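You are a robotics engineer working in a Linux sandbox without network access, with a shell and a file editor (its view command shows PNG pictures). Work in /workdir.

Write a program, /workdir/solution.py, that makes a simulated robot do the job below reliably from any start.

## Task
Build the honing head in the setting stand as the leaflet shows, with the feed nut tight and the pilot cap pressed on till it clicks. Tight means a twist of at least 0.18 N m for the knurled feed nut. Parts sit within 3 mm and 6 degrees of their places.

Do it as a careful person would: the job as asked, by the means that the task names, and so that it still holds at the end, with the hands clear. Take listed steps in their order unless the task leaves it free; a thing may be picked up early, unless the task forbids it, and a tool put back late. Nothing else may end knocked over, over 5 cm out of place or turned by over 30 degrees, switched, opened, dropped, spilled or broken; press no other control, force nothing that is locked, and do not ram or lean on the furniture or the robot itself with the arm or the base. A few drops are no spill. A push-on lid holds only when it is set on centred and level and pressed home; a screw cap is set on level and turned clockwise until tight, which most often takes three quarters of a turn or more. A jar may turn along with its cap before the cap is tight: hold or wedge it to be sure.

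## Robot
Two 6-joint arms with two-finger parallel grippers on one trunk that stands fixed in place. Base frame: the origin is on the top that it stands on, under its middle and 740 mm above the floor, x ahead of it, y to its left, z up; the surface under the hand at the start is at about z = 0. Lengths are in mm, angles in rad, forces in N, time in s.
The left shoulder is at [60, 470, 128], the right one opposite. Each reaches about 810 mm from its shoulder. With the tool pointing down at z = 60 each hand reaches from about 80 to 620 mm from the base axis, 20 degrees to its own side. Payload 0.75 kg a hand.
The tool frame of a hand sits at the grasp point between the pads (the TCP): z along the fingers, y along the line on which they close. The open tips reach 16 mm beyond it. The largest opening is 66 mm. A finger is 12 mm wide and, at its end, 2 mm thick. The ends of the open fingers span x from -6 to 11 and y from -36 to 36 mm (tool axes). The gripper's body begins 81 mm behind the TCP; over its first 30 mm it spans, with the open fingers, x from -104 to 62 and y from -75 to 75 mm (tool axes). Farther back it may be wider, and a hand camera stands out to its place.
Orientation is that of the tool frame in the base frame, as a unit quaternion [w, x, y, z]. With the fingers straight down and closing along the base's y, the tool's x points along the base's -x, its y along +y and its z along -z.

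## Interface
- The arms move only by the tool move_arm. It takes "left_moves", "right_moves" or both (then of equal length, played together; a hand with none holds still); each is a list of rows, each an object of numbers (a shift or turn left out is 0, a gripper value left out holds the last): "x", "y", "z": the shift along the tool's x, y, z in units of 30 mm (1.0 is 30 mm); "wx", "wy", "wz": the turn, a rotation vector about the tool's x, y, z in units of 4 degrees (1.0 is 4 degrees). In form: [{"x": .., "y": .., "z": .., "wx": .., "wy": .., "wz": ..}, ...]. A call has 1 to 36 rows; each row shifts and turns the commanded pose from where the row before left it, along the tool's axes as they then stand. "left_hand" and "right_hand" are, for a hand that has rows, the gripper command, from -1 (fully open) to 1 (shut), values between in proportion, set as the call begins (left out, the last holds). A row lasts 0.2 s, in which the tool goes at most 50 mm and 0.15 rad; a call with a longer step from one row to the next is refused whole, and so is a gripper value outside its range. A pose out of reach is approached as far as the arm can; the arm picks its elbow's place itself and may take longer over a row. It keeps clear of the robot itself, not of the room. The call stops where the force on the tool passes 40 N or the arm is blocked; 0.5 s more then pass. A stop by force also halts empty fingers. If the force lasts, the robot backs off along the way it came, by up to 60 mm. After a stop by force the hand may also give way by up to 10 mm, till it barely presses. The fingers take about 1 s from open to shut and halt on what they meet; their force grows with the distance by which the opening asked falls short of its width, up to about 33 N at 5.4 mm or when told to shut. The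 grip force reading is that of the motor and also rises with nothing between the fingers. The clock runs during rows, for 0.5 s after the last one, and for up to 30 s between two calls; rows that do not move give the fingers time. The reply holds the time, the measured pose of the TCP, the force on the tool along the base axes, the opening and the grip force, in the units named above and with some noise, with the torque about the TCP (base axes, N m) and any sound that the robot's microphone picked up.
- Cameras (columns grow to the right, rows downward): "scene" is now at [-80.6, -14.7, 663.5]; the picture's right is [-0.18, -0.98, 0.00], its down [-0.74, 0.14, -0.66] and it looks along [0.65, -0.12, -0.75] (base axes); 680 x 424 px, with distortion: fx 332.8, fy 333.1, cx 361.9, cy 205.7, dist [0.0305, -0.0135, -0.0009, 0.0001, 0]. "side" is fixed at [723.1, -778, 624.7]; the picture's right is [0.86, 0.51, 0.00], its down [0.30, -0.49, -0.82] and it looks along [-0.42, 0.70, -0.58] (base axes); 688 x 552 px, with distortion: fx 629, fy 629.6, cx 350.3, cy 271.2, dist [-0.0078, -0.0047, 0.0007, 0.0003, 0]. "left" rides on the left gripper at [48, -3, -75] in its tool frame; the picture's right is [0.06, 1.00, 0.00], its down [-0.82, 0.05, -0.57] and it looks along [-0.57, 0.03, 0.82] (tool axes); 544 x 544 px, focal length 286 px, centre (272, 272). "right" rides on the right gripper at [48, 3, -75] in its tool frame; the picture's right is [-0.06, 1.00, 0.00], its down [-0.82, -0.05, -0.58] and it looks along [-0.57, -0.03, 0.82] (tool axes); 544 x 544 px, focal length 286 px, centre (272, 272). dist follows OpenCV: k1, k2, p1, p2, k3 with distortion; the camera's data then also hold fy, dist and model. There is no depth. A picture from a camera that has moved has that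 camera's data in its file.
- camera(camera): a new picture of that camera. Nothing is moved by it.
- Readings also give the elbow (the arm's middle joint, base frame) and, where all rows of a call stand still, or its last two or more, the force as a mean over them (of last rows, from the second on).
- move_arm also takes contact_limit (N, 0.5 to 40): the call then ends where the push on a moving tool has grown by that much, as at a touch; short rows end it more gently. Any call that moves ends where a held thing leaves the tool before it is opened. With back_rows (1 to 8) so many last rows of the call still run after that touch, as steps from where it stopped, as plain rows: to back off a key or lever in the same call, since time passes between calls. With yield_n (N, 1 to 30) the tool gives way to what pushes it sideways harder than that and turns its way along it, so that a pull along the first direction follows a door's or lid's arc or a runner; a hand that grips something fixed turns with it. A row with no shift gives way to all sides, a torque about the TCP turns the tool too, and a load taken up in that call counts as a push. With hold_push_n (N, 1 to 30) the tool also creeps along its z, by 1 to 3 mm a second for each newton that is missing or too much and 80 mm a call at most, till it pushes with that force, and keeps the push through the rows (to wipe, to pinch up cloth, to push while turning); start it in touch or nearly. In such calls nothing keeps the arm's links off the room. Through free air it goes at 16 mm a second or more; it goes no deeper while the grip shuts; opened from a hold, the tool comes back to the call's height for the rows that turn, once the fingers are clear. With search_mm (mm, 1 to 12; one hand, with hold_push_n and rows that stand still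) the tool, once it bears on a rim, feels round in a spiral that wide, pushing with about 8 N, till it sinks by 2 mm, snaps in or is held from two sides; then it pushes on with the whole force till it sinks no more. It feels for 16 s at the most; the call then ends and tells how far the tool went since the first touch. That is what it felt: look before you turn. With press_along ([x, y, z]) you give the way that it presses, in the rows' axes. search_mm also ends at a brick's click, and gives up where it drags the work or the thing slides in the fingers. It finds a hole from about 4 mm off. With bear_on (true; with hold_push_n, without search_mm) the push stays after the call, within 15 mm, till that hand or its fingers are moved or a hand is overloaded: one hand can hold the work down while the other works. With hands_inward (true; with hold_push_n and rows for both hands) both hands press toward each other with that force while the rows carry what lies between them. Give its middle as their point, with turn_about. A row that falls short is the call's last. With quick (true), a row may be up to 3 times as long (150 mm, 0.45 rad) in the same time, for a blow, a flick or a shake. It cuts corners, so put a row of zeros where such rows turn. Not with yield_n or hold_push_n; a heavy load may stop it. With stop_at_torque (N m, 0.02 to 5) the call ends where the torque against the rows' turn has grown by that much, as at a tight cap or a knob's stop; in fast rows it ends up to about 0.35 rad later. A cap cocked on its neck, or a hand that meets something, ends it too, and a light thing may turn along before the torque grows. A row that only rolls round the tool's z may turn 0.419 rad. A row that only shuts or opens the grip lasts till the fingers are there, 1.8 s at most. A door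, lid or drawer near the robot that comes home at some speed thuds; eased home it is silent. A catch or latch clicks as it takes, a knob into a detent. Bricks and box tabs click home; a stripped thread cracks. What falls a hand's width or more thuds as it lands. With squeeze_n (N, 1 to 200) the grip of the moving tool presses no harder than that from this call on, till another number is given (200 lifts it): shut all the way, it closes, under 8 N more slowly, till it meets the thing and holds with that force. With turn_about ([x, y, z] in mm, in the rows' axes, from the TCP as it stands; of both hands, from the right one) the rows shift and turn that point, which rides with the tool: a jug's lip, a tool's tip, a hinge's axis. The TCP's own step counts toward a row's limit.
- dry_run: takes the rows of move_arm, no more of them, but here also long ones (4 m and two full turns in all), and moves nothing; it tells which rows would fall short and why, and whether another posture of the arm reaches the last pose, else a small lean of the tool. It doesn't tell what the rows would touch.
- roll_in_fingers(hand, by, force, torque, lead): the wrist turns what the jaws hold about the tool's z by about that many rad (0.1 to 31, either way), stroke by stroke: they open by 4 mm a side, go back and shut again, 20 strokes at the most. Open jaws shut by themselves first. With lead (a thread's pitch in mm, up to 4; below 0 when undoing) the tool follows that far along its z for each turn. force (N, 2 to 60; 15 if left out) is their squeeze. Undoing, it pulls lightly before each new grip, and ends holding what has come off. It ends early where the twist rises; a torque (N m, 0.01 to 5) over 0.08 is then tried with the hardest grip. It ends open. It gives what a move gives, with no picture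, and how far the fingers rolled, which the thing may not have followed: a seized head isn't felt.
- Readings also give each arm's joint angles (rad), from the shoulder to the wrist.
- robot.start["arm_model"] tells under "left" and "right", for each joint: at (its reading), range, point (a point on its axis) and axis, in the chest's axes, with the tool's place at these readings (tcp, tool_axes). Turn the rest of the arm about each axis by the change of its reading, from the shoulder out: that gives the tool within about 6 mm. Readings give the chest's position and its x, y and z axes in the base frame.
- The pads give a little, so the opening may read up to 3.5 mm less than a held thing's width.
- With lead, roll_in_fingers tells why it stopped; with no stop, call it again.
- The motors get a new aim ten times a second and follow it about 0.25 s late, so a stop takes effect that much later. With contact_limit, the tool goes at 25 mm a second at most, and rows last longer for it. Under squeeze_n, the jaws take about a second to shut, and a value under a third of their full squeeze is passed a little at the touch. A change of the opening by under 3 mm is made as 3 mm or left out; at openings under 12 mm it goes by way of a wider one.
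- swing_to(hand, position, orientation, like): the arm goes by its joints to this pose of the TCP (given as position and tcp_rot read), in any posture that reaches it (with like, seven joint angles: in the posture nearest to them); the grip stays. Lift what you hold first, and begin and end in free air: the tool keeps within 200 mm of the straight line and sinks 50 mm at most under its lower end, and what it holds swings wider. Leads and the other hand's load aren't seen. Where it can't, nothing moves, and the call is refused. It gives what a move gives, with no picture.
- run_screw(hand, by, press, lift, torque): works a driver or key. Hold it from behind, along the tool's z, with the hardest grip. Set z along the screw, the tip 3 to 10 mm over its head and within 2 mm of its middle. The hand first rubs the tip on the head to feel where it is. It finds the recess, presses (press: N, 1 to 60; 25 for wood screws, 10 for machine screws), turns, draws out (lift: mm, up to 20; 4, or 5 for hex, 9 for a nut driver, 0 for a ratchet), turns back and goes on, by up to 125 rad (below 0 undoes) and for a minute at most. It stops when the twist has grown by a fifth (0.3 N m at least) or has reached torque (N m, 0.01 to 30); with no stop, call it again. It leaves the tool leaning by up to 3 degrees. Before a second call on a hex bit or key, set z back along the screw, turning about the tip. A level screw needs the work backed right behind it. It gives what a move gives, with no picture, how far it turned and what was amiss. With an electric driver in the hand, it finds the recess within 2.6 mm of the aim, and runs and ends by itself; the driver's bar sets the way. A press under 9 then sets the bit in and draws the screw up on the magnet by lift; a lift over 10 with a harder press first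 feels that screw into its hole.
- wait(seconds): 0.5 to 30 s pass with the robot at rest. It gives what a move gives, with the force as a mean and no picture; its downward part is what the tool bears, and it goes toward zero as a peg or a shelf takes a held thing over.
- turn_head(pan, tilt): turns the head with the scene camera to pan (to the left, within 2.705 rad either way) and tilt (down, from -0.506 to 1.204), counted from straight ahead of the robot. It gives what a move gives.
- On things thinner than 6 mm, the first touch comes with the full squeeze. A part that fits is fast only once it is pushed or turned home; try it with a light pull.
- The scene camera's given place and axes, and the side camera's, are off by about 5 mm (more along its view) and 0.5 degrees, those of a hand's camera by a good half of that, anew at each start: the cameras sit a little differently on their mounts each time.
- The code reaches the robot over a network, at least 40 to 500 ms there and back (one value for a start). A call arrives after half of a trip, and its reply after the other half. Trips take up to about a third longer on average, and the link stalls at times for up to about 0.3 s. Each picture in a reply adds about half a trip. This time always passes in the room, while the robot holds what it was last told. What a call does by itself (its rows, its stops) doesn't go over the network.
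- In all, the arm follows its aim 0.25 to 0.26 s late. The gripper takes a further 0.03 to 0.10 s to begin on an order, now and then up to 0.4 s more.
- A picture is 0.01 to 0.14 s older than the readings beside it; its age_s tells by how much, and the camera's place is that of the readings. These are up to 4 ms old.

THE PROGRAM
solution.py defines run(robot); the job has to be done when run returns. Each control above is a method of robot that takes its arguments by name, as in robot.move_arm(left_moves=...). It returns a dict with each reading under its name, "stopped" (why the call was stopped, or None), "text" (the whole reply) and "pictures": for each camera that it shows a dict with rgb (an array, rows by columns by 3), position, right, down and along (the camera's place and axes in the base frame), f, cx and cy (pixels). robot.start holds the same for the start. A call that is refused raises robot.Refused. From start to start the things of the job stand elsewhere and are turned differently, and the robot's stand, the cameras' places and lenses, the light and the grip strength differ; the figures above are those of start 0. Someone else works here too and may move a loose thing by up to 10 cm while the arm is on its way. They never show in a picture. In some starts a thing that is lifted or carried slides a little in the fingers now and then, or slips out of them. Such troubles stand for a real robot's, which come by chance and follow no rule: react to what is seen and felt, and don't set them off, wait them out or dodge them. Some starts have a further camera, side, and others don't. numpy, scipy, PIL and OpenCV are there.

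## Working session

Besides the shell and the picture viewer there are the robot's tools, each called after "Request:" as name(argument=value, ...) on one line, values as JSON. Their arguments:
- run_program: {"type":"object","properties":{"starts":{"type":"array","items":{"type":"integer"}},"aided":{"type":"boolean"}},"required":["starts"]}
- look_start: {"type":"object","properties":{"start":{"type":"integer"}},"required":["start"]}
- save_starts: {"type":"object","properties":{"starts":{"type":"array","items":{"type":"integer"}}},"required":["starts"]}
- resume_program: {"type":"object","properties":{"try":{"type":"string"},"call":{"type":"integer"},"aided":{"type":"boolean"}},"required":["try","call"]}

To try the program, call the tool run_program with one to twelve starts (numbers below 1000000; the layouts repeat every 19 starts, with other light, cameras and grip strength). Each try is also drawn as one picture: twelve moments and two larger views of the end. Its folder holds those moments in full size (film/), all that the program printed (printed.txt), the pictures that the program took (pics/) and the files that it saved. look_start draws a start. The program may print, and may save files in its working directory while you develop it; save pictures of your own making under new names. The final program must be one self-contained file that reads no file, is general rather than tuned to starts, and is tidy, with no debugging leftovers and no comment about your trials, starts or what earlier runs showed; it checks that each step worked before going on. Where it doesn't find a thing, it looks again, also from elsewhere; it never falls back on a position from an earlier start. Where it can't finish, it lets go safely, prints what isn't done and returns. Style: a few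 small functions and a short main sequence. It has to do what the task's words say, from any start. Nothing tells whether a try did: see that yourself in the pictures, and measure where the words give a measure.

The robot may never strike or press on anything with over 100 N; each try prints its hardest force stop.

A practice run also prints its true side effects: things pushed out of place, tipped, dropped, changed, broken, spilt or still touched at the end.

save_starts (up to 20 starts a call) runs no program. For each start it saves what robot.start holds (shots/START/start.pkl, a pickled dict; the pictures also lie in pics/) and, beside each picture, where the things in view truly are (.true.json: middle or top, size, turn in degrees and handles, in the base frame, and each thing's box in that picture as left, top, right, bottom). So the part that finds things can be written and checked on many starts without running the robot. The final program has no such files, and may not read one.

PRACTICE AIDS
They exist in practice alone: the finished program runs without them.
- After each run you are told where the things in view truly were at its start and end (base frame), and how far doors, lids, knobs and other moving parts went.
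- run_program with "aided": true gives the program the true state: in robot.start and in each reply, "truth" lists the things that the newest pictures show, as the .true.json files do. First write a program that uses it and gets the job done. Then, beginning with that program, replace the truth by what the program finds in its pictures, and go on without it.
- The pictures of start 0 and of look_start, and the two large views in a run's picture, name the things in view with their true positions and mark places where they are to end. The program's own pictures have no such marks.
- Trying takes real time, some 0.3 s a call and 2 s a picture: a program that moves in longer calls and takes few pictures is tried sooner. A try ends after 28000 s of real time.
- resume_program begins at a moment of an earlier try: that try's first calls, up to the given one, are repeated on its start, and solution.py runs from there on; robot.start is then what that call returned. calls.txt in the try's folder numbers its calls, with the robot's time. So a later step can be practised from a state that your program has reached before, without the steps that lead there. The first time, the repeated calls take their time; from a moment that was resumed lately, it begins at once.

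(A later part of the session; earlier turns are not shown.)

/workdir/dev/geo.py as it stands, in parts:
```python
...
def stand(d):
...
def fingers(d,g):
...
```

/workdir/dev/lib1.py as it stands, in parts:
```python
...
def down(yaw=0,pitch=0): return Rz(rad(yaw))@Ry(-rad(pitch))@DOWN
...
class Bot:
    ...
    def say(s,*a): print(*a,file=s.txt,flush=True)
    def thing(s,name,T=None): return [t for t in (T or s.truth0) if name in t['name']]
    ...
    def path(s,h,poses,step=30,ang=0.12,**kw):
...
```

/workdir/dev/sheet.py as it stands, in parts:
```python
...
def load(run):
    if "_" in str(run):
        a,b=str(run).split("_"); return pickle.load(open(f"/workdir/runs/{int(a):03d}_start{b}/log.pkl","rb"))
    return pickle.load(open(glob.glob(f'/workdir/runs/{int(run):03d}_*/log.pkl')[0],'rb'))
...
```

View /workdir/pics/m1.png

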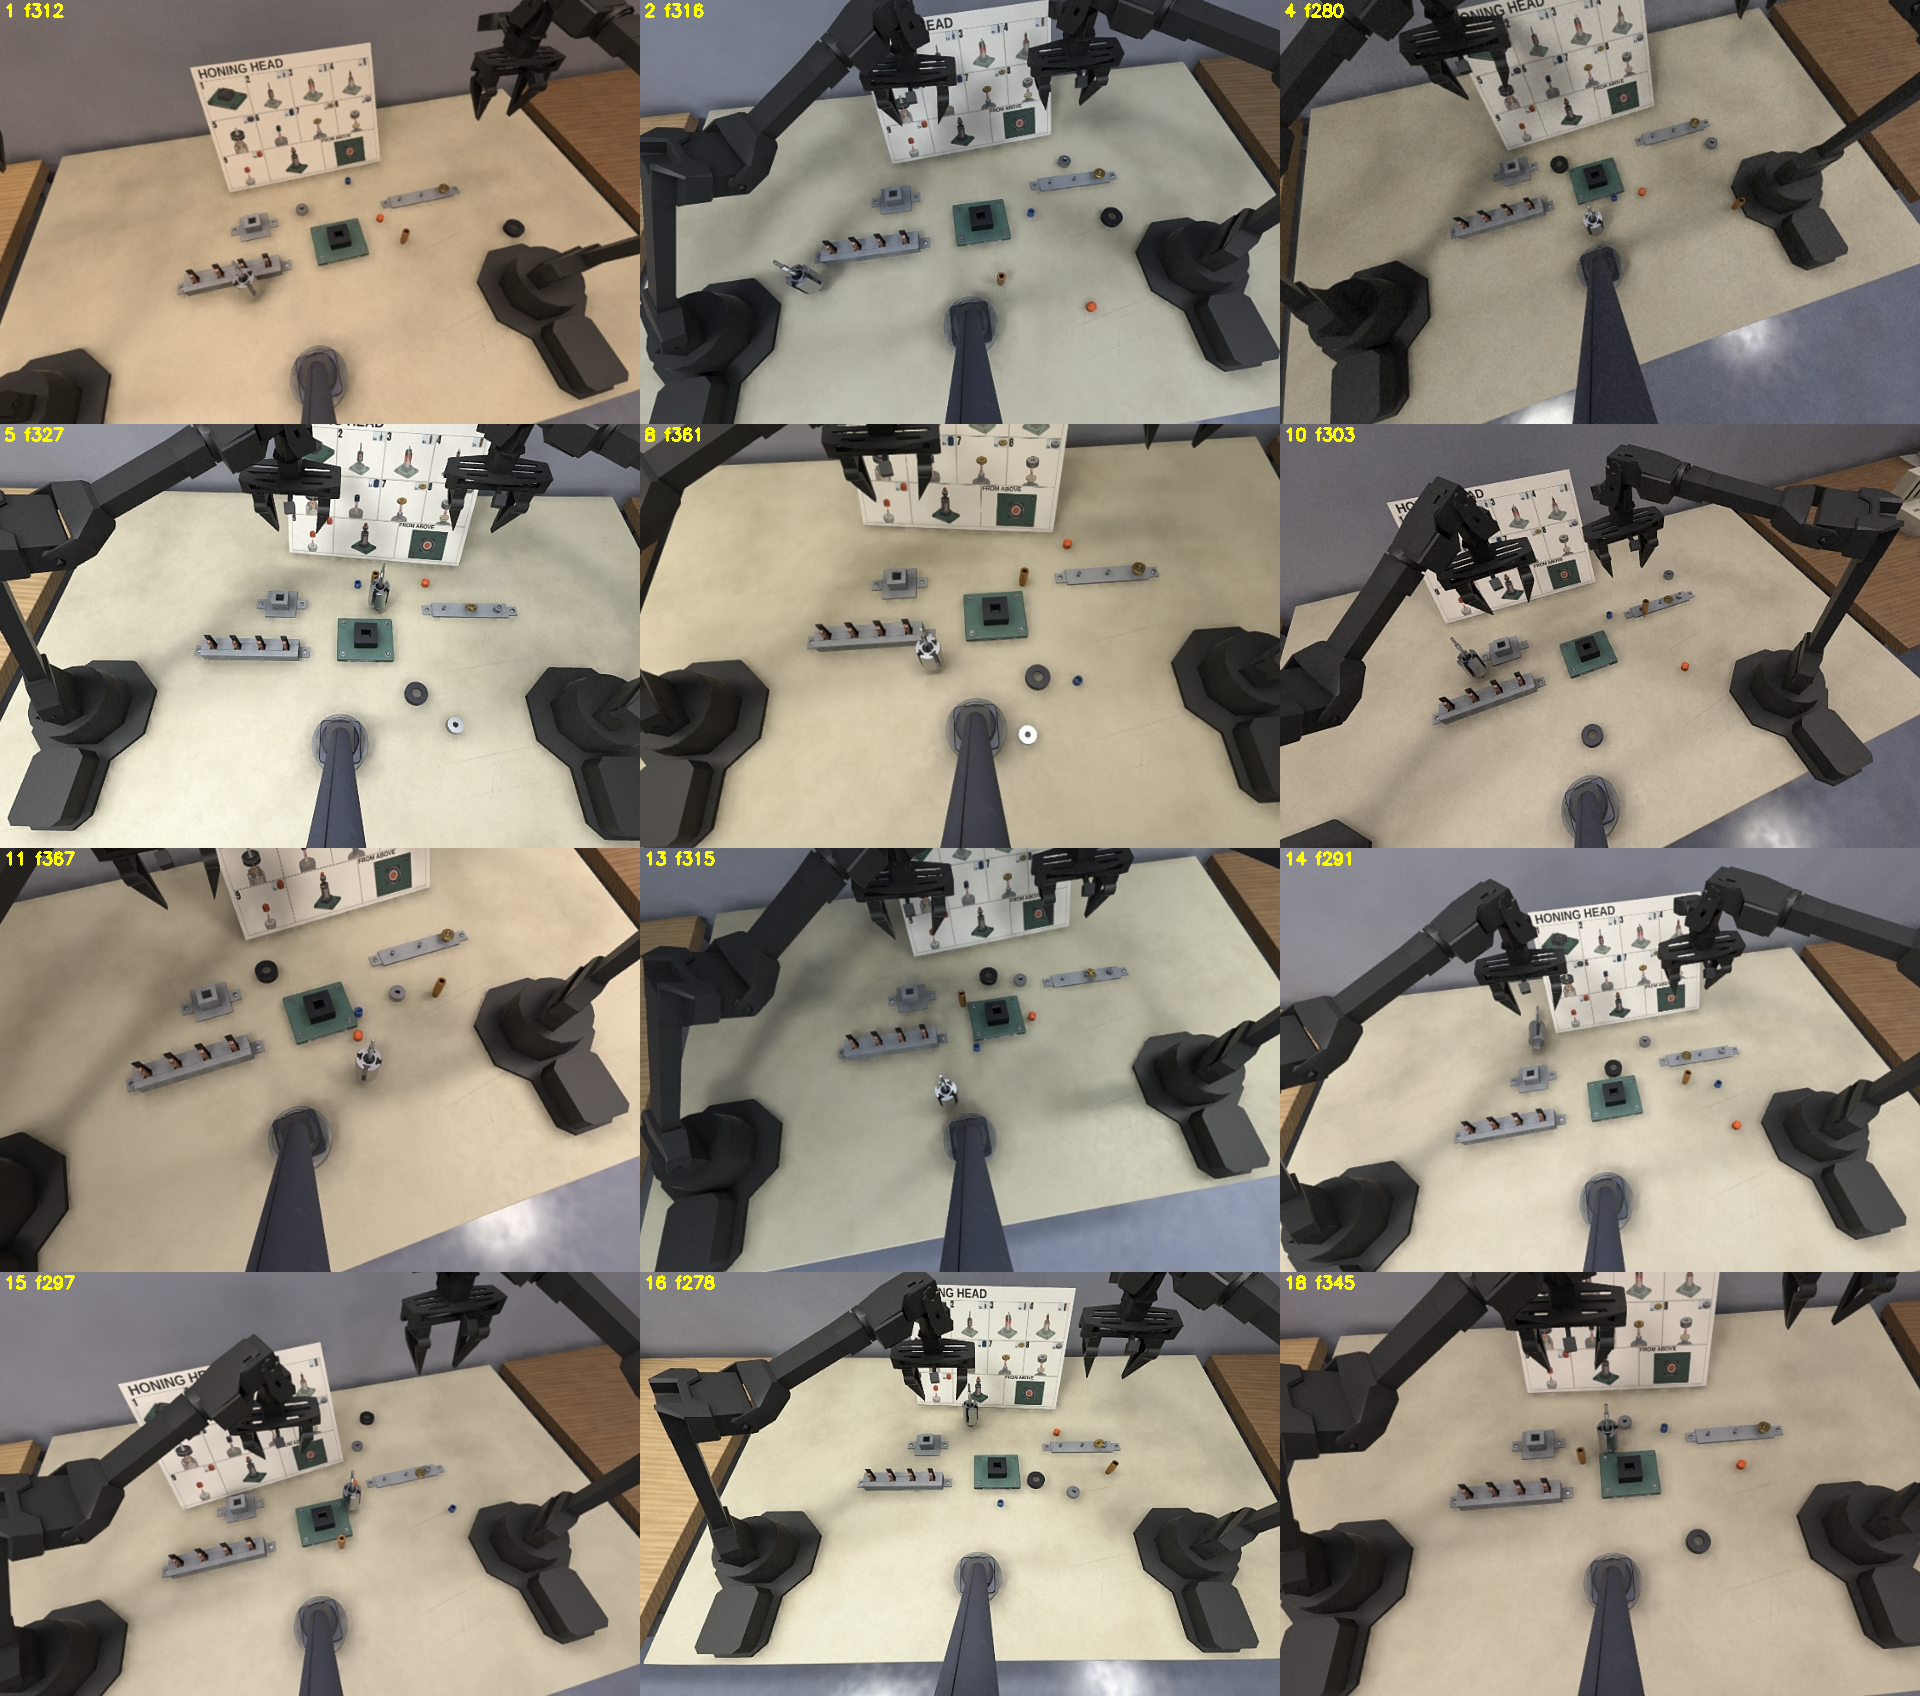

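```bash
cd /workdir; df -h . | tail -1; ls runs/007_start0/pics | head -5; cat runs/007_start0/pics/*.json | head -c 600; du -sh runs; cd dev; python3 sheet.py 4 all 0.45
```

```text
/dev/vda        252G  1.9G   80G   3% /
000_left.json
000_left.png
000_right.json
000_right.png
000_scene.json
{"position": [294.7, 82.7, 297.5], "right": [-0.0547, 0.9984, 0.0182], "down": [0.824, 0.0348, 0.5655], "along": [0.5639, 0.0459, -0.8245], "f": 285.7, "cx": 272.0, "cy": 272.0, "age_s": 0.027}{"position": [276.8, -140.3, 339.9], "right": [0.0526, 0.9985, -0.0157], "down": [0.8243, -0.0345, 0.5653], "along": [0.5638, -0.0427, -0.8248], "f": 285.7, "cx": 272.0, "cy": 272.0, "age_s": 0.048}{"position": [-80.6, -14.7, 663.5], "right": [-0.1822, -0.9833, 0.0], "down": [-0.7366, 0.1365, -0.6624], "along": [0.6513, -0.1207, -0.7491], "f": 332.8, "cx": 361.9, "cy": 205.7, "fy": 333.1, "dist": [0.0305382M	runs
```

View /workdir/pics/m1.png

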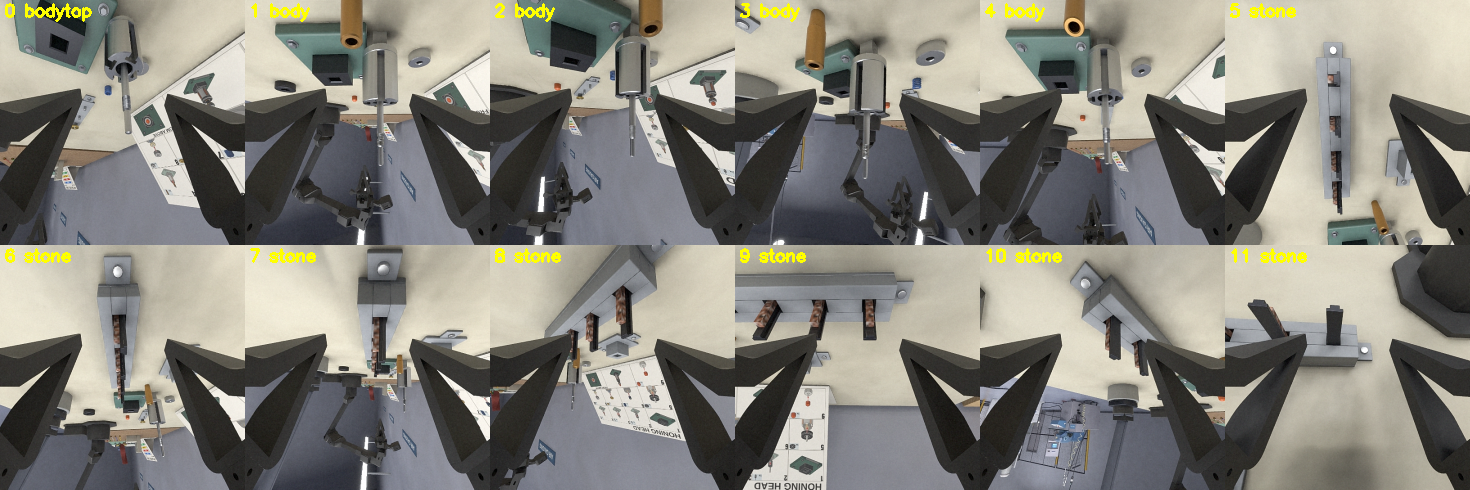

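```bash
mkdir -p /workdir/dev/src; cd /workdir/dev/src
cat > a_math.py <<'EOF'
"""Builds the honing head in the setting stand.

The hand cameras are calibrated on the fingers and the arms' joint offsets on the fixtures. Every part is then
found by fitting its edges in a picture, picked up, measured again in the fingers, set in place and checked.
Lengths are in mm and angles in rad; poses are 4 x 4 matrices in the base frame unless their name says otherwise.
"""
import functools
import itertools

import cv2
import numpy as np
from scipy.spatial import ConvexHull, cKDTree
from scipy.spatial.transform import Rotation

cv2.setNumThreads(1)
DEG = np.pi / 180
RANDOM = np.random.default_rng(0)


class Failed(Exception):
    """A step did not work."""


# ---------------------------------------------------------------- poses

def frame(position=(0, 0, 0), turn=(0, 0, 0)):
    """The pose with this position and this rotation vector."""
    pose = np.eye(4)
    pose[:3, :3] = cv2.Rodrigues(np.array(turn, float))[0]
    pose[:3, 3] = position
    return pose


def shift(x=0, y=0, z=0):
    return frame((x, y, z))


def spin(angle):
    return frame(turn=(0, 0, angle))


def pitch(angle):
    return frame(turn=(0, angle, 0))


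def twist(vector):
    return frame(vector[:3], vector[3:])


def untwist(pose):
    return np.concatenate([pose[:3, 3], cv2.Rodrigues(pose[:3, :3])[0].ravel()])


def inv(pose):
    result = np.eye(4)
    result[:3, :3] = pose[:3, :3].T
    result[:3, 3] = -pose[:3, 3] @ pose[:3, :3]
    return result


def apply(pose, points):
    return np.asarray(points, float) @ pose[:3, :3].T + pose[:3, 3]


def norm(vectors):
    return np.linalg.norm(vectors, axis=-1)


def spread(x, y, z, rx, ry, rz):
    """The covariance of a pose from its standard deviations in mm and degrees."""
    return np.diag(np.square([x, y, z, rx * DEG, ry * DEG, rz * DEG]))


def carry_over(cov, pose):
    """A pose covariance given in some frame, seen from the frame that has this pose in it."""
    back = inv(pose)
    turn = back[:3, :3]
    adjoint = np.block([[turn, np.cross(back[:3, 3], turn.T).T], [np.zeros((3, 3)), turn]])
    return adjoint @ cov @ adjoint.T


def slopes_of(function, at):
    """How the pose function(at) moves, in its own frame, with each of its arguments."""
    back = inv(function(at))
    return np.array([untwist(back @ function(at + 1e-3 * step)) / 1e-3 for step in np.eye(len(at))]).T

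EOF
cat > b_shapes.py <<'EOF'

# ---------------------------------------------------------------- shapes

class Shape:
    """What a camera sees of a thing (edges and round flanks) and the room it takes (convex solids)."""

    def __init__(self, spacing):
        self.spacing = spacing
        self.points, self.tangents = np.zeros((0, 3)), np.zeros((0, 3))
        self.flanks, self.hulls, self.planes = [], [], []

    def steps(self, length, least=1):
        count = max(least, round(length / self.spacing))
        return (np.arange(count) + 0.5) / count

    def add(self, points, tangents):
        self.points, self.tangents = np.vstack([self.points, points]), np.vstack([self.tangents, tangents])
        return self

    def line(self, a, b):
        a, b = np.array(a, float), np.array(b, float)
        length = norm(b - a)
        along = 0.5 + self.steps(length - 1)[:, None] * (length - 1)
        return self.add(a + along * (b - a) / length, np.tile((b - a) / length, (len(along), 1)))

    def chain(self, corners, z):
        for a, b in zip(corners, corners[1:]):
            self.line((*a, z), (*b, z))
        return self

    def rectangle(self, x0, x1, y0, y1, z):
        return self.chain([(x0, y0), (x1, y0), (x1, y1), (x0, y1), (x0, y0)], z)

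    def ring(self, radius, z, at=(0, 0), start=0, end=2 * np.pi):
        angles = start + self.steps(radius * (end - start), 6) * (end - start)
        cos, sin = np.cos(angles), np.sin(angles)
        return self.add(np.c_[cos, sin, 0 * cos] * radius + (*at, z), np.c_[-sin, cos, 0 * cos])

    def flank(self, a, b, radius_a, radius_b):
        a, b = np.array(a, float), np.array(b, float)
        length = norm(b - a)
        self.flanks.append((a, (b - a) / length, radius_a, (radius_b - radius_a) / length, self.steps(length) * length))
        return self

    def solid(self, corners):
        self.hulls.append(np.array(corners, float))
        self.planes.append(np.unique(ConvexHull(corners).equations.round(5), axis=0))
        return self

    def box(self, x0, x1, y0, y1, z0, z1, edges="top foot sides"):
        for name, z in (("top", z1), ("foot", z0)):
            if name in edges:
                self.rectangle(x0, x1, y0, y1, z)
        if "sides" in edges:
            for x, y in itertools.product((x0, x1), (y0, y1)):
                self.line((x, y, z0), (x, y, z1))
        return self.solid(list(itertools.product((x0, x1), (y0, y1), (z0, z1))))

    def rod(self, r0, r1, z0, z1, edges="top foot sides", at=(0, 0)):
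        for name, radius, z in (("top", r1, z1), ("foot", r0, z0)):
            if name in edges:
                self.ring(radius, z, at)
        if "sides" in edges:
            self.flank((*at, z0), (*at, z1), r0, r1)
        return self.solid([(at[0] + radius * np.cos(angle), at[1] + radius * np.sin(angle), z)
                           for radius, z in ((r0, z0), (r1, z1)) for angle in np.arange(20) * np.pi / 10])

    @functools.cached_property
    def corners(self):
        return np.vstack(self.hulls)

    @functools.cached_property
    def balls(self):
        """Middles and radii of balls that hold the solids."""
        middles = np.array([(hull.min(0) + hull.max(0)) / 2 for hull in self.hulls])
        return middles, np.array([norm(hull - middle).max() for hull, middle in zip(self.hulls, middles)])

    def outline(self, eye):
        """The edges and the flanks' outlines as seen from the eye, with their directions."""
        points, tangents = [self.points], [self.tangents]
        for foot, axis, radius, taper, along in self.flanks:
            height = (eye - foot) @ axis
            out = eye - foot - height * axis
            distance = max(norm(out), 1e-6)
            cos = np.clip((radius + taper * height) / distance, -1, 1)
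            for side in (1, -1):
                normal = (cos * out + side * np.sqrt(1 - cos ** 2) * np.cross(axis, out)) / distance
                points.append(foot + normal * radius + along[:, None] * (axis + taper * normal))
                tangents.append(np.tile((axis + taper * normal) * (abs(cos) < 0.97), (len(along), 1)))
        return np.vstack(points), np.vstack(tangents)

    def hides(self, points, eye, grown):
        """Which points the solids, grown by so much, hide from the eye."""
        hidden = np.zeros(len(points), bool)
        rays = eye - points
        for planes, middle, radius in zip(self.planes, *self.balls):
            near = np.flatnonzero(norm(np.cross(middle - points, rays)) < (radius + 2) * norm(rays))
            if len(near):
                rate = rays[near] @ planes[:, :3].T + 1e-9
                cut = -(points[near] @ planes[:, :3].T + planes[:, 3] - grown) / rate
                enters, leaves = np.where(rate < 0, cut, 0).max(1), np.where(rate > 0, cut, 1).min(1)
                hidden[near] |= np.maximum(enters, 0) < np.minimum(leaves, 1)
        return hidden

    def gap(self, points, radii, within=30):
        """The least distance of these balls from the solids, counted up to `within`."""
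        least = within
        for planes, middle, radius in zip(self.planes, *self.balls):
            near = norm(points - middle) < radius + radii + least
            if near.any():
                least = min(least, ((points[near] @ planes[:, :3].T + planes[:, 3]).max(1) - radii[near]).min())
        return least


def stand_shape():
    shape = Shape(2).box(-24, 24, -24, 24, 12, 38).rectangle(-9.8, 9.8, -9.8, 9.8, 38)
    corners = [(-47, -57), (47, -57), (47, 57), (-47, 57)]
    for a, b in zip(corners, corners[1:] + corners[:1]):
        shape.flank((*a, 9), (*b, 9), 3, 3).flank((*a, 1), (*b, 1), 3, 3)
    rounding = np.array([way for way in itertools.product((-1, 0, 1), repeat=3) if any(way)])
    shape.solid(np.vstack([3 * rounding / norm(rounding)[:, None] + (*a, z) for a in corners for z in (1, 9)]))
    for bolt in itertools.product((-37, 37), (-47, 47)):
        shape.ring(6, 13.2, bolt).rod(4.5, 4.5, 12, 17.2, "", bolt)
    return shape


def bolted(shape, ear, start, end):
    """Adds the two ears by which a fixture is bolted down."""
    for side in (1, -1):
        shape.box(-ear, ear, side * start, side * end, 0, 3.5, "top")
    return shape


def rack_shape():
    shape = bolted(Shape(2.5).box(-20, 20, -100, 100, 0, 26), 11.8, 100, 122.6)
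    for y in POCKETS:
        shape.rectangle(-7, 7, y - 7, y + 7, 26)
    return shape.ring(4.2, 6.7, (0, 112)).ring(4.2, 6.7, (0, -112))


def holder_shape():
    shape = Shape(2.5).box(-35, 35, -35, 35, 0, 6).box(-18, 18, -18, 18, 6, 32)
    return bolted(shape, 11.8, 35, 58)


def strip_shape():
    shape = bolted(Shape(2.5).box(-18, 18, -85, 85, 0, 6), 11.8, 85, 108)
    shape.rod(8, 8, 6, 18, "foot sides", (0, -60)).rod(3, 3, 18, 24, "", (0, -60))
    return shape.rod(3.5, 3.5, 6, 18, "top sides").rod(3.5, 3.5, 6, 18, "top sides", (0, 60))


def leaflet_shape():
    shape = Shape(8).chain([(-96, -210), (-96, 210)], 2).chain([(90, -210), (90, 210)], 265)
    shape.line((-96, 210, 2), (90, 210, 265)).line((-96, -210, 2), (90, -210, 265))
    return shape.solid([(x, y, z) for y in (-210, 210) for x, z in ((-96, 0), (-96, 3), (90, 265), (97, 0))])


def robot_shape():
    """The camera post and the feet of both arms."""
    shape = Shape(10).rod(50, 50, 0, 70, "").box(-110, 25, -25, 25, 70, 700, "")
    for y in (470, -470):
        shape.rod(104, 104, 0, 12, "", (60, y)).rod(72, 72, 12, 170, "", (60, y))
    return shape


def body_shape():
    shape = Shape(1.5).box(-8, 8, -8, 8, 0, 26, "foot sides").rod(21, 21, 26, 86, "foot sides").ring(9.65, 86)
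    slot = np.array([(20.6, -3.83), (15.25, -3.83), (15.25, -6.3), (11.6, -6.3)])
    for quarter in np.arange(4) * np.pi / 2:
        corners = np.vstack([slot, slot[::-1] * (1, -1)]) @ spin(quarter)[:2, :2].T
        shape.chain(corners, 86).chain(corners[[0, -1]], 32.5)
        shape.ring(20.2, 86, start=quarter + 0.19, end=quarter + np.pi / 2 - 0.19)
        for corner in corners[[0, -1]]:
            shape.line((*corner, 32.5), (*corner, 86))
    return shape.rod(3.8, 3.8, 86, 121.5, "sides").rod(3.9, 3.9, 121.5, 136.5).rod(3, 3, 136.5, 156, "top sides")


def stone_shape():
    """A stone with its abrasive towards +x."""
    shape = Shape(1).box(-5.8, -2.85, -5.9, 5.9, 0, 62, "sides").box(-5.8, 0.14, -3.4, 3.4, 0, 62, "")
    shape.box(-2.85, 5.65, -3.5, 3.5, 0, 50.7, "")
    for z, front in ((0, 5.65), (62, 0.14)):
        half = [(front, 3.4), (-2.85, 3.4), (-2.85, 5.9), (-5.8, 5.9)]
        shape.chain(half + [(x, -y) for x, y in half[::-1]] + half[:1], z)
    for y in (3.5, -3.5):
        shape.line((5.65, y, 0), (5.65, y, 50.7))
    return shape.chain([(0.14, 3.5), (5.65, 3.5), (5.65, -3.5), (0.14, -3.5)], 50.7)


def ring_shape(radius, height, bore):
    """A plain ring with chamfered rims."""
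    shape = Shape(1).rod(radius, radius, 0.6, height - 0.6).rod(radius - 0.7, radius - 0.7, 0, height, "")
    return shape.ring(bore, height).ring(bore, 0)


def cone_shape():
    shape = Shape(1).rod(6.3, 8.3, 0, 18, "foot sides").rod(8.4, 8.4, 18, 49.2, "top sides").rod(7.6, 7.6, 49, 50, "")
    return shape.ring(4.9, 50).ring(4.9, 0)


def cap_shape():
    return Shape(1).rod(9, 9, 0, 13.7).rod(9, 5, 13.7, 18, "top sides")


def finger_corners(opening, side):
    """The corners of one finger in the tool frame: four each at its tip, its knee and its root."""
    sections = ((-0.95, 9.04, 0, 1.3, 16), (-15.36, 16.91, 3.97, 19.5, -24), (-27, 27, 4, 22, -62))
    return np.array([(x, side * (opening / 2 + y), z) for x0, x1, y0, y1, z in sections
                     for x, y in ((x0, y0), (x1, y0), (x1, y1), (x0, y1))])


@functools.lru_cache(maxsize=16)
def fingers_shape(opening):
    shape = Shape(1)
    for side in (1, -1):
        corners = finger_corners(opening, side)
        for a, b in ((0, 1), (0, 4), (2, 6), (1, 2)):
            shape.line(corners[a], corners[b])
        shape.solid(corners[:8]).solid(corners[4:])
    return shape


POCKETS = (-75, -25, 25, 75)
SHAPES = {"stand": stand_shape(), "rack": rack_shape(), "holder": holder_shape(), "strip": strip_shape(),
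          "leaflet": leaflet_shape(), "robot": robot_shape(), "body": body_shape(), "stone": stone_shape(),
          "cone": cone_shape(), "cup": ring_shape(22.5, 16, 9.7), "spring": ring_shape(8, 18, 5.3),
          "washer": ring_shape(13, 6, 5.2), "nut": ring_shape(16, 14, 5.3), "cap": cap_shape()}


class Thing:
    """A shape at a pose."""

    def __init__(self, kind, pose, shape=None):
        self.kind, self.pose, self.shape = kind, pose, shape or SHAPES[kind]

    def at(self, pose):
        return Thing(self.kind, pose, self.shape)

EOF
cat > c_vision.py <<'EOF'

# ---------------------------------------------------------------- fitting shapes to pictures

class Fit:
    """A pose found in a picture, its information matrix and how well the edges agreed (0 to 1)."""

    def __init__(self, pose, info, score, count):
        self.pose, self.info, self.score, self.count = pose, info, score, count


class View:
    """A picture without distortion and the pose of its camera."""

    def __init__(self, picture):
        u, _, vt = np.linalg.svd(np.c_[picture["right"], picture["down"], picture["along"]])
        self.pose = frame(picture["position"])
        self.pose[:3, :3] = u @ vt
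        self.doubt = spread(4, 4, 6, 0.5, 0.5, 0.5)
        self.focal, self.centre = picture["f"], np.array([picture["cx"], picture["cy"]]) - 0.5
        self.image = np.asarray(picture["rgb"], np.float32)
        if picture.get("dist") is not None:
            lens, ideal = (np.array([[self.focal, 0, self.centre[0]], [0, fy, self.centre[1]], [0, 0, 1]])
                           for fy in (picture.get("fy", self.focal), self.focal))
            self.image = cv2.undistort(self.image, lens, np.asarray(picture["dist"], float), None, ideal)
        self.size = np.array(self.image.shape[1::-1])
        smooth = cv2.GaussianBlur(self.image, (0, 0), 0.6)
        self.dx, self.dy = cv2.Scharr(smooth, -1, 1, 0) / 32, cv2.Scharr(smooth, -1, 0, 1) / 32
        self.blockers = []

    def project(self, points, pose=np.eye(4)):
        seen = apply(inv(self.pose) @ pose, points)
        return seen[..., :2] / np.maximum(seen[..., 2:], 1e-3) * self.focal + self.centre

    def slopes(self, points, pose, normals):
        """How far the points' pixels move along the normals with each step of the pose."""
        local = inv(self.pose) @ pose
        seen = apply(local, points)
        inward = -(normals * seen[:, :2]).sum(1) / seen[:, 2]
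        moves = (np.c_[normals, inward] * self.focal / seen[:, 2:]) @ local[:3, :3]
        return np.hstack([moves, np.cross(points, moves)])

    def visible(self, thing, others):
        """The thing's edge points that can be seen and stand apart from each other, with their normals in the picture."""
        points, tangents = thing.shape.outline(apply(inv(thing.pose), self.pose[:3, 3]))
        pixels, depth = self.project(points, thing.pose), apply(inv(self.pose) @ thing.pose, points)[:, 2]
        runs = self.project(points + 0.1 * tangents, thing.pose) - pixels
        normals = runs[:, ::-1] * (1, -1) / np.maximum(norm(runs), 1e-9)[:, None]
        keep = np.flatnonzero((depth > 20) & (norm(runs) * depth > 0.025 * self.focal)
                              & (pixels > 4).all(1) & (pixels < self.size - 5).all(1))
        for other in [thing, *others, *self.blockers]:
            back = inv(other.pose)
            keep = keep[~other.shape.hides(apply(back @ thing.pose, points[keep]), apply(back, self.pose[:3, 3]),
                                           -0.12 if other is thing else 0.7)]
        a, b = keep[cKDTree(pixels[keep]).query_pairs(3.0, output_type="ndarray").T]
        apart = np.abs(((pixels[a] - pixels[b]) * normals[a]).sum(1))
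        crowded = (apart > 0.6) & (apart < 1.8) & (np.abs((normals[a] * normals[b]).sum(1)) > 0.9)
        keep = np.setdiff1d(keep, np.r_[a[crowded], b[crowded]])
        return points[keep], normals[keep]

    def match(self, pixels, normals, width):
        """For each pixel, how far along its normal the best edge within about `width` lies, and its weight."""
        reach = np.ceil(2.5 * width + 1)
        offsets, rise = np.arange(-reach, reach + 0.1, 0.5), 0
        for side in (-1, 0, 1):
            at = (pixels + side * normals[:, ::-1] * (1, -1))[:, None] + normals[:, None] * offsets[:, None]
            for image, part in ((self.dx, normals[:, :1, None]), (self.dy, normals[:, 1:, None])):
                rise = rise + cv2.remap(image, at.astype(np.float32), None, cv2.INTER_CUBIC) * part
        rise = np.sqrt((rise ** 2).mean(-1)) / 3
        middle = rise[:, 1:-1]
        peaks = (middle >= rise[:, :-2]) & (middle > rise[:, 2:]) & (middle > 1.5)
        merit = np.where(peaks, np.minimum(middle, 25) * np.exp(-0.5 * (offsets[1:-1] / width) ** 2), 0)
        rows, best = np.arange(len(pixels)), merit.argmax(1)
        a, b, c = (rise[rows, best + k] for k in range(3))
        misses = offsets[best + 1] + 0.25 * (a - c) / np.minimum(a - 2 * b + c, -1e-6)
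        return misses, np.where(merit[rows, best] > 0, b / (b + 5), 0)

    @functools.cached_property
    def edge_maps(self):
        """How clearly each pixel lies on an edge, for eight directions of its normal."""
        xx, xy, yy = ((a * b).sum(-1) for a, b in ((self.dx, self.dx), (self.dx, self.dy), (self.dy, self.dy)))
        across = [np.sqrt(np.abs(xx * float(np.cos(a) ** 2) + xy * float(np.sin(2 * a)) + yy * float(np.sin(a) ** 2)))
                  for a in np.arange(8) * np.pi / 8]
        clear = (np.maximum(across[k] - across[k - 4], 0) for k in range(8))
        return [cv2.copyMakeBorder(cv2.GaussianBlur(edge / (edge + 8), (0, 0), 1.2), *[MARGIN] * 4, cv2.BORDER_CONSTANT)
                for edge in clear]

    def votes(self, pixels, normals, reach):
        """How well these edge points fit for each shift of up to `reach` pixels."""
        bins = np.round(np.arctan2(normals[:, 1], normals[:, 0]) * 8 / np.pi).astype(int) % 8
        corners = np.clip(np.round(pixels).astype(int), 0, self.size - 1) + MARGIN - reach
        span = 2 * reach + 1
        return sum(self.edge_maps[k][y:y + span, x:x + span] for k, (x, y) in zip(bins, corners)) / len(bins)


MARGIN = 100


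def refine(view, thing, expected, cov, others=(), widths=(3, 2, 1.5, 1, 1)):
    """Moves the thing onto the picture's edges, starting at its pose and drawn towards the expected one."""
    pose, prior = thing.pose, np.linalg.inv(cov)
    for step, width in enumerate(widths):
        if step % 2 == 0:
            points, normals = view.visible(thing.at(pose), others)
            if len(points) < 12:
                return Fit(pose, 0 * prior, 0, 0)
        misses, strengths = view.match(view.project(points, pose), normals, width)
        slopes = view.slopes(points, pose, normals)
        weighted = slopes.T * strengths / (1 + (misses / (0.6 * width)) ** 2) / (3 * width ** 2)
        info = weighted @ slopes
        pose = pose @ twist(np.linalg.solve(info + prior, weighted @ misses + prior @ untwist(inv(pose) @ expected)))
    return Fit(pose, info, (strengths * np.exp(-0.5 * (misses / 0.7) ** 2)).mean(), len(points))


def surprise(pose, expected, cov):
    miss = untwist(inv(expected) @ pose)
    return miss @ np.linalg.solve(cov, miss)


def seeds(view, thing, expected, cov, others, samples):
    """Poses drawn round the thing's pose, each slid to where the picture's edges suit it best, with their merit."""
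    points, normals = view.visible(thing, others)
    if len(points) < 12:
        return []
    points, normals = (array[::max(1, len(array) // 110)] for array in (points, normals))
    middle = points.mean(0)
    slopes = view.slopes(np.array([middle, middle]), thing.pose, np.eye(2))
    blur = slopes @ cov @ slopes.T + 4 * np.eye(2)
    slide = cov @ slopes.T @ np.linalg.inv(blur)
    reach = int(min(3.5 * np.sqrt(blur.diagonal().max()), MARGIN))
    shifts = np.dstack(np.meshgrid(*[np.arange(-reach, reach + 1)] * 2))
    from_expected = shifts + view.project(middle, thing.pose) - view.project(middle, expected)
    cost = 0.003 * (from_expected @ np.linalg.inv(blur) * from_expected).sum(-1)
    found = []
    for index, draw in enumerate(RANDOM.multivariate_normal(np.zeros(6), cov, samples)):
        draw = (draw - slide @ slopes @ draw) * (index > 0)
        merit = view.votes(view.project(points, thing.pose @ twist(draw)), normals, reach) - cost
        best = np.unravel_index(merit.argmax(), merit.shape)
        found.append((merit[best], thing.pose @ twist(draw + slide @ shifts[best]), expected))
    return found


def locate(view, thing, cov, others=(), guesses=None, samples=10):
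    """The best fit of a thing that is near its pose, or near one of the guesses, within this covariance."""
    found = [seed for guess in guesses or [thing.pose] for seed in seeds(view, thing.at(guess), guess, cov, others, samples)]
    best = Fit(thing.pose, np.zeros((6, 6)), 0, 0)
    for _, pose, expected in sorted(found, key=lambda seed: -seed[0])[:3]:
        closer = seeds(view, thing.at(pose), pose, cov / 6, others, samples) or [(0, pose)]
        fit = refine(view, thing.at(max(closer, key=lambda seed: seed[0])[1]), expected, cov, others, (4, 3, 2, 1.5, 1, 1, 1))
        fit.score -= 0.002 * surprise(fit.pose, expected, cov)
        best = max(best, fit, key=lambda each: each.score)
    record(view, thing, cov, others, guesses, best)  #DBG
    return best

EOF
cat > d_arm.py <<'EOF'

# ---------------------------------------------------------------- arms

SIDES = {"left": 1, "right": -1}
LOWEST = np.array([-2.9, -1.75, 0.30, -2.4, 0.25, -2.97])
HIGHEST = np.array([2.9, 1.17, 2.95, 2.4, 2.12, 2.97])
FRICTION_LAG = np.array([0.0045, 0.011, 0.004, 0.0015, 0.002, 0.0035])
FULL_OPENING = 66


def joint_signs(side):
    return np.array([-SIDES[side], 1, 1, -SIDES[side], 1, -SIDES[side]])


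def links(side, joints):
    """The poses of the elbow, the wrist and the tool."""
    a = joints * joint_signs(side)
    elbow = frame((60, 470 * SIDES[side], 128), (0, 0, a[0])) @ pitch(a[1]) @ frame((59.55, 0, 300), (0, a[2], 0))
    wrist = elbow @ frame((0, 0, 300), (0, 0, a[3])) @ pitch(a[4])
    return elbow, wrist, wrist @ frame((0, 0, 199.7), (0, 0, a[5]))


def forward(side, joints):
    return links(side, joints)[2]


def backward(side, tool):
    """The joint angles that give this tool pose, or None if it is too far."""
    x, y, z = apply(tool, (0, 0, -199.7)) - (60, 470 * SIDES[side], 128)
    upper, kink = np.hypot(59.55, 300), np.arctan2(59.55, 300)
    cos = (x * x + y * y + z * z - upper ** 2 - 300 ** 2) / (600 * upper)
    if abs(cos) >= 1:
        return None
    waist, bend = np.arctan2(y, x), np.arccos(cos)
    shoulder = np.arctan2(np.hypot(x, y), z) - np.arctan2(300 * np.sin(bend), upper + 300 * cos) - kink
    rest = inv(spin(waist) @ pitch(shoulder + bend + kink)) @ tool
    wrist = np.arctan2(rest[1, 2], rest[0, 2]), np.arccos(np.clip(rest[2, 2], -1, 1)), np.arctan2(rest[2, 1], -rest[2, 0])
    return np.array([waist, shoulder, bend + kink, *wrist]) * joint_signs(side)


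def between(start, end, step=25):
    """Poses along the straight way from start to end."""
    turn = untwist(inv(start) @ end)
    count = int(max(1, np.ceil(norm(turn[:3]) / step), np.ceil(norm(turn[3:]) / 0.1)))
    return [start @ twist(turn * (index + 1) / count) for index in range(count)]


class Arm:
    """One arm: its readings, its estimated joint offsets, its camera and what it holds."""

    def __init__(self, robot, side):
        self.robot, self.side = robot, side
        self.offsets = np.zeros(6)
        self.read(robot.start)
        self.aim, self.heading = self.joints.copy(), np.zeros(6)
        self.stated_mount = inv(forward(side, self.joints)) @ View(robot.start["pictures"][side]).pose
        self.mount = self.stated_mount
        self.held = None

    def read(self, reply):
        """Takes over a reply's readings; the finer position reading sharpens the rounded joint angles."""
        self.reply, self.opening = reply, reply[self.side + "_opening"]
        self.joints = np.delete(reply[self.side + "_joint angles"], 2)
        tool = forward(self.side, self.joints)
        slopes = tool[:3, :3] @ slopes_of(lambda joints: forward(self.side, joints), self.joints)[:3]
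        miss = reply[self.side + "_position"] - tool[:3, 3]
        self.joints = self.joints + slopes.T @ np.linalg.solve(slopes @ slopes.T + 1e4 * np.eye(3), miss)
        return reply

    @property
    def pose(self):
        """Where the tool truly is, as far as known."""
        return forward(self.side, self.joints + self.offsets)

    def joints_for(self, pose, margin=0.0):
        """The joint readings at which the tool truly has this pose, or None."""
        joints = backward(self.side, pose)
        if joints is not None and (joints - self.offsets > LOWEST + margin).all() and (joints - self.offsets < HIGHEST - margin).all():
            return joints - self.offsets
        return None

    def send(self, rows, **options):
        rows = [dict(zip(("x", "y", "z", "wx", "wy", "wz"), map(float, np.r_[row[:3] / 30, row[3:] / (4 * DEG)])))
                for row in rows]
        return self.read(self.robot.move_arm(**{self.side + "_moves": rows}, **options))

    def follow(self, waypoints, pace=1.0, **options):
        """Goes through these joint readings, leading each joint by its friction. Tells why it stopped, if it did."""
        rows, last, lag = [], self.joints, self.aim - self.joints - FRICTION_LAG * self.heading
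        for joints in waypoints:
            self.heading = np.where(np.abs(joints - last) > 4e-4, np.sign(joints - last), self.heading)
            lag = lag * np.exp(-np.abs(joints - last).max() / 0.4)
            aim = joints + lag + FRICTION_LAG * self.heading
            rows += self.rows_between(self.aim, aim, pace)
            self.aim, last = aim, joints
        for first in range(0, len(rows), 36):
            if self.send(rows[first:first + 36], **options)["stopped"]:
                self.aim, self.heading = self.joints.copy(), np.zeros(6)
                say("   stopped:", self.reply["stopped"])  #DBG
                return self.reply["stopped"]
        return None

    def rows_between(self, start, end, pace):
        step = untwist(inv(forward(self.side, start)) @ forward(self.side, end))
        if norm(step[:3]) < 45 * pace and norm(step[3:]) < 0.14 * pace:
            return [step]
        middle = (start + end) / 2
        return self.rows_between(start, middle, pace) + self.rows_between(middle, end, pace)

    def line(self, pose, step=25, **options):
        """Moves the tool straight to this pose, `step` mm in each row."""
        waypoints = [self.joints_for(each, -0.06) for each in between(self.pose, pose, step)]
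        if any(joints is None for joints in waypoints):
            raise Failed("the %s arm cannot reach there" % self.side)
        return self.follow(waypoints, **options)

    def settle(self, pose, tolerance, point=(0, 0, 16), tries=6):
        """Corrects the arm until this point of the tool is where the pose puts it."""
        for _ in range(tries):
            if norm(apply(self.pose, point) - apply(pose, point)) < tolerance or self.line(pose):
                break
        say("   settle", _, apply(self.pose, point) - apply(pose, point), untwist(inv(pose) @ self.pose)[3:] / DEG)  #DBG

    def grip(self, opening, **options):
        """Sets the fingers' opening; 0 shuts them on what lies between."""
        command = float(np.clip(1 - 2 * opening / FULL_OPENING, -1, 1))
        self.send([np.zeros(6)] * 2, **{self.side + "_hand": command}, **options)
        say("   grip", opening, self.opening, self.reply[self.side + "_grasp_force"])  #DBG

    def look(self):
        """A picture from the hand's camera, placed by the calibration."""
        picture = self.robot.camera(camera=self.side)["pictures"][self.side]
        view = View(picture)
        view.joints = backward(self.side, view.pose @ inv(self.stated_mount))
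        view.tool = forward(self.side, view.joints + self.offsets)
        view.pose = view.tool @ self.mount
        view.blockers = [Thing("fingers", view.tool, fingers_shape(round(self.opening, 1)))]
        keep_picture(view, picture, self.side)  #DBG
        return view

    def calibrate_camera(self):
        """Finds the camera's true place on the hand from where it sees the fingers."""
        view = self.look()
        fingers, view.blockers = view.blockers[0], []
        fit = locate(view, fingers, carry_over(spread(3, 3, 3, 0.3, 0.3, 0.3), inv(self.mount)), samples=20)
        if fit.score > 0.3:
            self.mount = inv(fit.pose) @ view.pose
        say("mount", self.side, fit.score, untwist(inv(self.stated_mount) @ self.mount) / [1, 1, 1, DEG, DEG, DEG])  #DBG
        return fit.score > 0.3

EOF
python3 - <<'EOF'
import pickle,sys
sys.path.insert(0,'/workdir/dev')
src=''.join(open(f'/workdir/dev/src/{n}.py').read() for n in('a_math','b_shapes','c_vision','d_arm'))
exec(src)
np.set_printoptions(precision=2,suppress=True,linewidth=150)
L=pickle.load(open('/workdir/runs/007_start0/log.pkl','rb'))
for h in ('right','left'):
    M=[];E=[]
    for e in L[1:]:
        if e['cam']!=h: continue
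        st=e['state']; a=Arm.__new__(Arm); a.side=h; a.offsets=np.zeros(6); a.read(st)
        q0=np.delete(st[h+'_joint angles'],2)
        M.append(untwist(inv(a.pose)@View(e['pic']).pose)*[1,1,1,1000,1000,1000]); E.append(forward(h,q0)[:3,3]-st[h+'_position'])
    print(h,np.mean(M,0),np.std(M,0),np.mean(E,0),np.std(E,0))
for s in range(0,19,3):
    st=pickle.load(open(f'/workdir/shots/{s}/start.pkl','rb'))
    class R: start=st
    print(s,*[untwist(Arm(R,h).mount)*[1,1,1,1000,1000,1000] for h in SIDES])
EOF
```

```text
right [  47.58    2.76  -75.76 -469.62 -498.89 1574.77] [0.42 0.34 0.23 0.8  0.95 0.71] [ 0.1  -0.02  0.01] [0.25 0.22 0.33]
left [  47.77   -3.08  -75.38 -490.87 -461.48 1458.61] [0.28 0.37 0.16 0.72 0.81 0.8 ] [ 0.01  0.01 -0.05] [0.28 0.27 0.35]
0 [  48.29   -2.74  -75.11 -492.7  -460.99 1458.26] [  46.92    2.79  -75.5  -469.21 -499.64 1574.12]
3 [  47.3    -2.95  -75.21 -490.99 -461.49 1459.68] [  47.8     3.5   -75.47 -467.85 -497.89 1576.04]
6 [  48.17   -3.38  -75.51 -488.36 -461.46 1459.71] [  47.23    3.49  -75.9  -466.88 -496.25 1576.15]
9 [  47.13   -3.29  -75.32 -489.43 -463.12 1457.91] [  48.05    3.22  -75.96 -467.1  -499.3  1574.72]
12 [  48.08   -3.25  -75.4  -490.21 -464.95 1457.78] [  47.45    3.29  -75.73 -469.87 -500.54 1575.33]
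15 [  47.23   -3.09  -75.69 -491.86 -461.95 1458.29] [  48.08    3.22  -75.63 -470.9  -496.71 1575.29]
18 [  47.3    -2.64  -75.5  -490.32 -462.71 1457.94] [  48.01    2.39  -75.78 -467.96 -498.25 1574.16]
```

```bash
cd /workdir/dev; cat > build.py <<'EOF'
import sys,glob,re,os
D=os.path.dirname(os.path.abspath(__file__))
def source(debug=True):
    s=''.join(open(f).read() for f in sorted(glob.glob(D+'/src/*.py')))
    if debug: return s+open(D+'/dbg.py').read()
    return ''.join(l for l in s.splitlines(True) if '#DBG' not in l).rstrip()+'\n'
if __name__=='__main__':
    a=sys.argv[1:] 
    s=source(False) if a==['final'] else source()+''.join(open(D+'/'+f).read() for f in a)
    compile(s,'solution.py','exec'); open(D+'/../solution.py','w').write(s); print(len(s.splitlines()),'lines')
EOF
cat > dbg.py <<'EOF'

import pickle, time, os
np.set_printoptions(precision=2, suppress=True, linewidth=170)
DBG = dict(out=None, n=0, robot=None, live=False, time=0)
def say(*a):
    if DBG['live']: print(*['%.2f' % x if isinstance(x, float) else x for x in a], file=DBG['out'], flush=True)
    elif DBG.get('echo'): print(*['%.2f' % x if isinstance(x, float) else x for x in a])
def dump(x):
    if DBG['live']:
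        with open('fits.pkl', 'ab') as f: pickle.dump(x, f)
def keep_picture(view, picture, cam):
    DBG['n'] += 1; view.id = DBG['n']
    if DBG['live']:
        meta = {k: v for k, v in picture.items() if k != 'rgb'}
        dump(('pic', view.id, cam, meta, cv2.imencode('.png', picture['rgb'])[1], view.pose, getattr(view, 'joints', None), getattr(view, 'tool', None), DBG['robot'].opening(cam)))
def pack(t): return (t.kind, t.pose)
def record(view, thing, cov, others, guesses, fit):
    dump(('fit', getattr(view, 'id', 0), pack(thing), cov, [pack(o) for o in others], guesses, fit.pose, fit.info, fit.score, fit.count, view.pose))
    d = untwist(inv(thing.pose) @ fit.pose)
    say('   fit', '#%d' % getattr(view, 'id', 0), thing.kind, float(fit.score), fit.count, d[:3], d[3:] / DEG)
class Spy:
    STD = ('time', 'left_', 'right_', 'chest', 'head', 'left joints', 'right joints')
    def __init__(s, robot):
        s.r = robot; s.start = robot.start; s.Refused = robot.Refused; s.last = robot.start; s.n = 0
        DBG.update(out=open('log.txt', 'w'), live=True, robot=s)
    def opening(s, cam): return s.last.get(cam + '_opening')
    def __getattr__(s, name):
        def call(**kw):
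            r = getattr(s.r, name)(**kw); s.n += 1
            if 'left_position' in r:
                s.last = r
                dump(('call', s.n, name, kw, {k: v for k, v in r.items() if k not in ('pictures', 'truth')}))
                x = ' | '.join(l for l in r['text'].split('\n') if not l.startswith(s.STD))
                if x: say('   >>', s.n, name, x[:400])
            if r.get('truth'): s.truth = r['truth']
            return r
        return call
def stamp(*a):
    r = DBG['robot']
    if r: say('==', *a, '| call', r.n, 't', r.last['time'], 'cpu', time.process_time())
EOF
cat > env.py <<'EOF'
import build
exec(compile(build.source(),'sol','exec'))
EOF
python3 - <<'EOF'
from env import *
for h in SIDES:
    M=[];E=[];Q=[];E2=[]
    for s in range(19):
        st=pickle.load(open(f'/workdir/shots/{s}/start.pkl','rb'))
        at=np.delete(st['arm_model'][h]['at'],2); T=forward(h,at); q=np.delete(st[h+'_joint angles'],2)
        M.append(untwist(inv(T)@View(st['pictures'][h]).pose)*[1,1,1,1000,1000,1000]); E.append(T[:3,3]-st[h+'_position']); Q.append((q-at)*1000); E2.append(forward(h,q)[:3,3]-st[h+'_position'])
    print(h,np.mean(M,0),np.std(M,0),'\n pos',np.mean(E,0),np.std(E,0),'\n q',np.mean(Q,0),np.std(Q,0),np.std(E2,0))
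EOF
```

```text
left [  47.55   -2.98  -75.32 -490.62 -461.86 1458.64] [0.34 0.37 0.08 1.16 1.18 0.86] 
 pos [-0.07 -0.02  0.04] [0.1  0.13 0.13] 
 q [ 0.08  0.05 -0.02  0.48  0.09  0.09] [0.4  0.46 0.65 0.51 0.7  0.57] [0.22 0.23 0.35]
right [  47.6     3.08  -75.71 -469.32 -498.66 1574.99] [0.38 0.39 0.16 1.22 1.26 0.85] 
 pos [-0.12 -0.06 -0.01] [0.12 0.11 0.09] 
 q [ 0.02  0.    0.13 -0.2  -0.03 -0.19] [0.53 0.64 0.44 0.59 0.54 0.6 ] [0.19 0.25 0.2 ]
```

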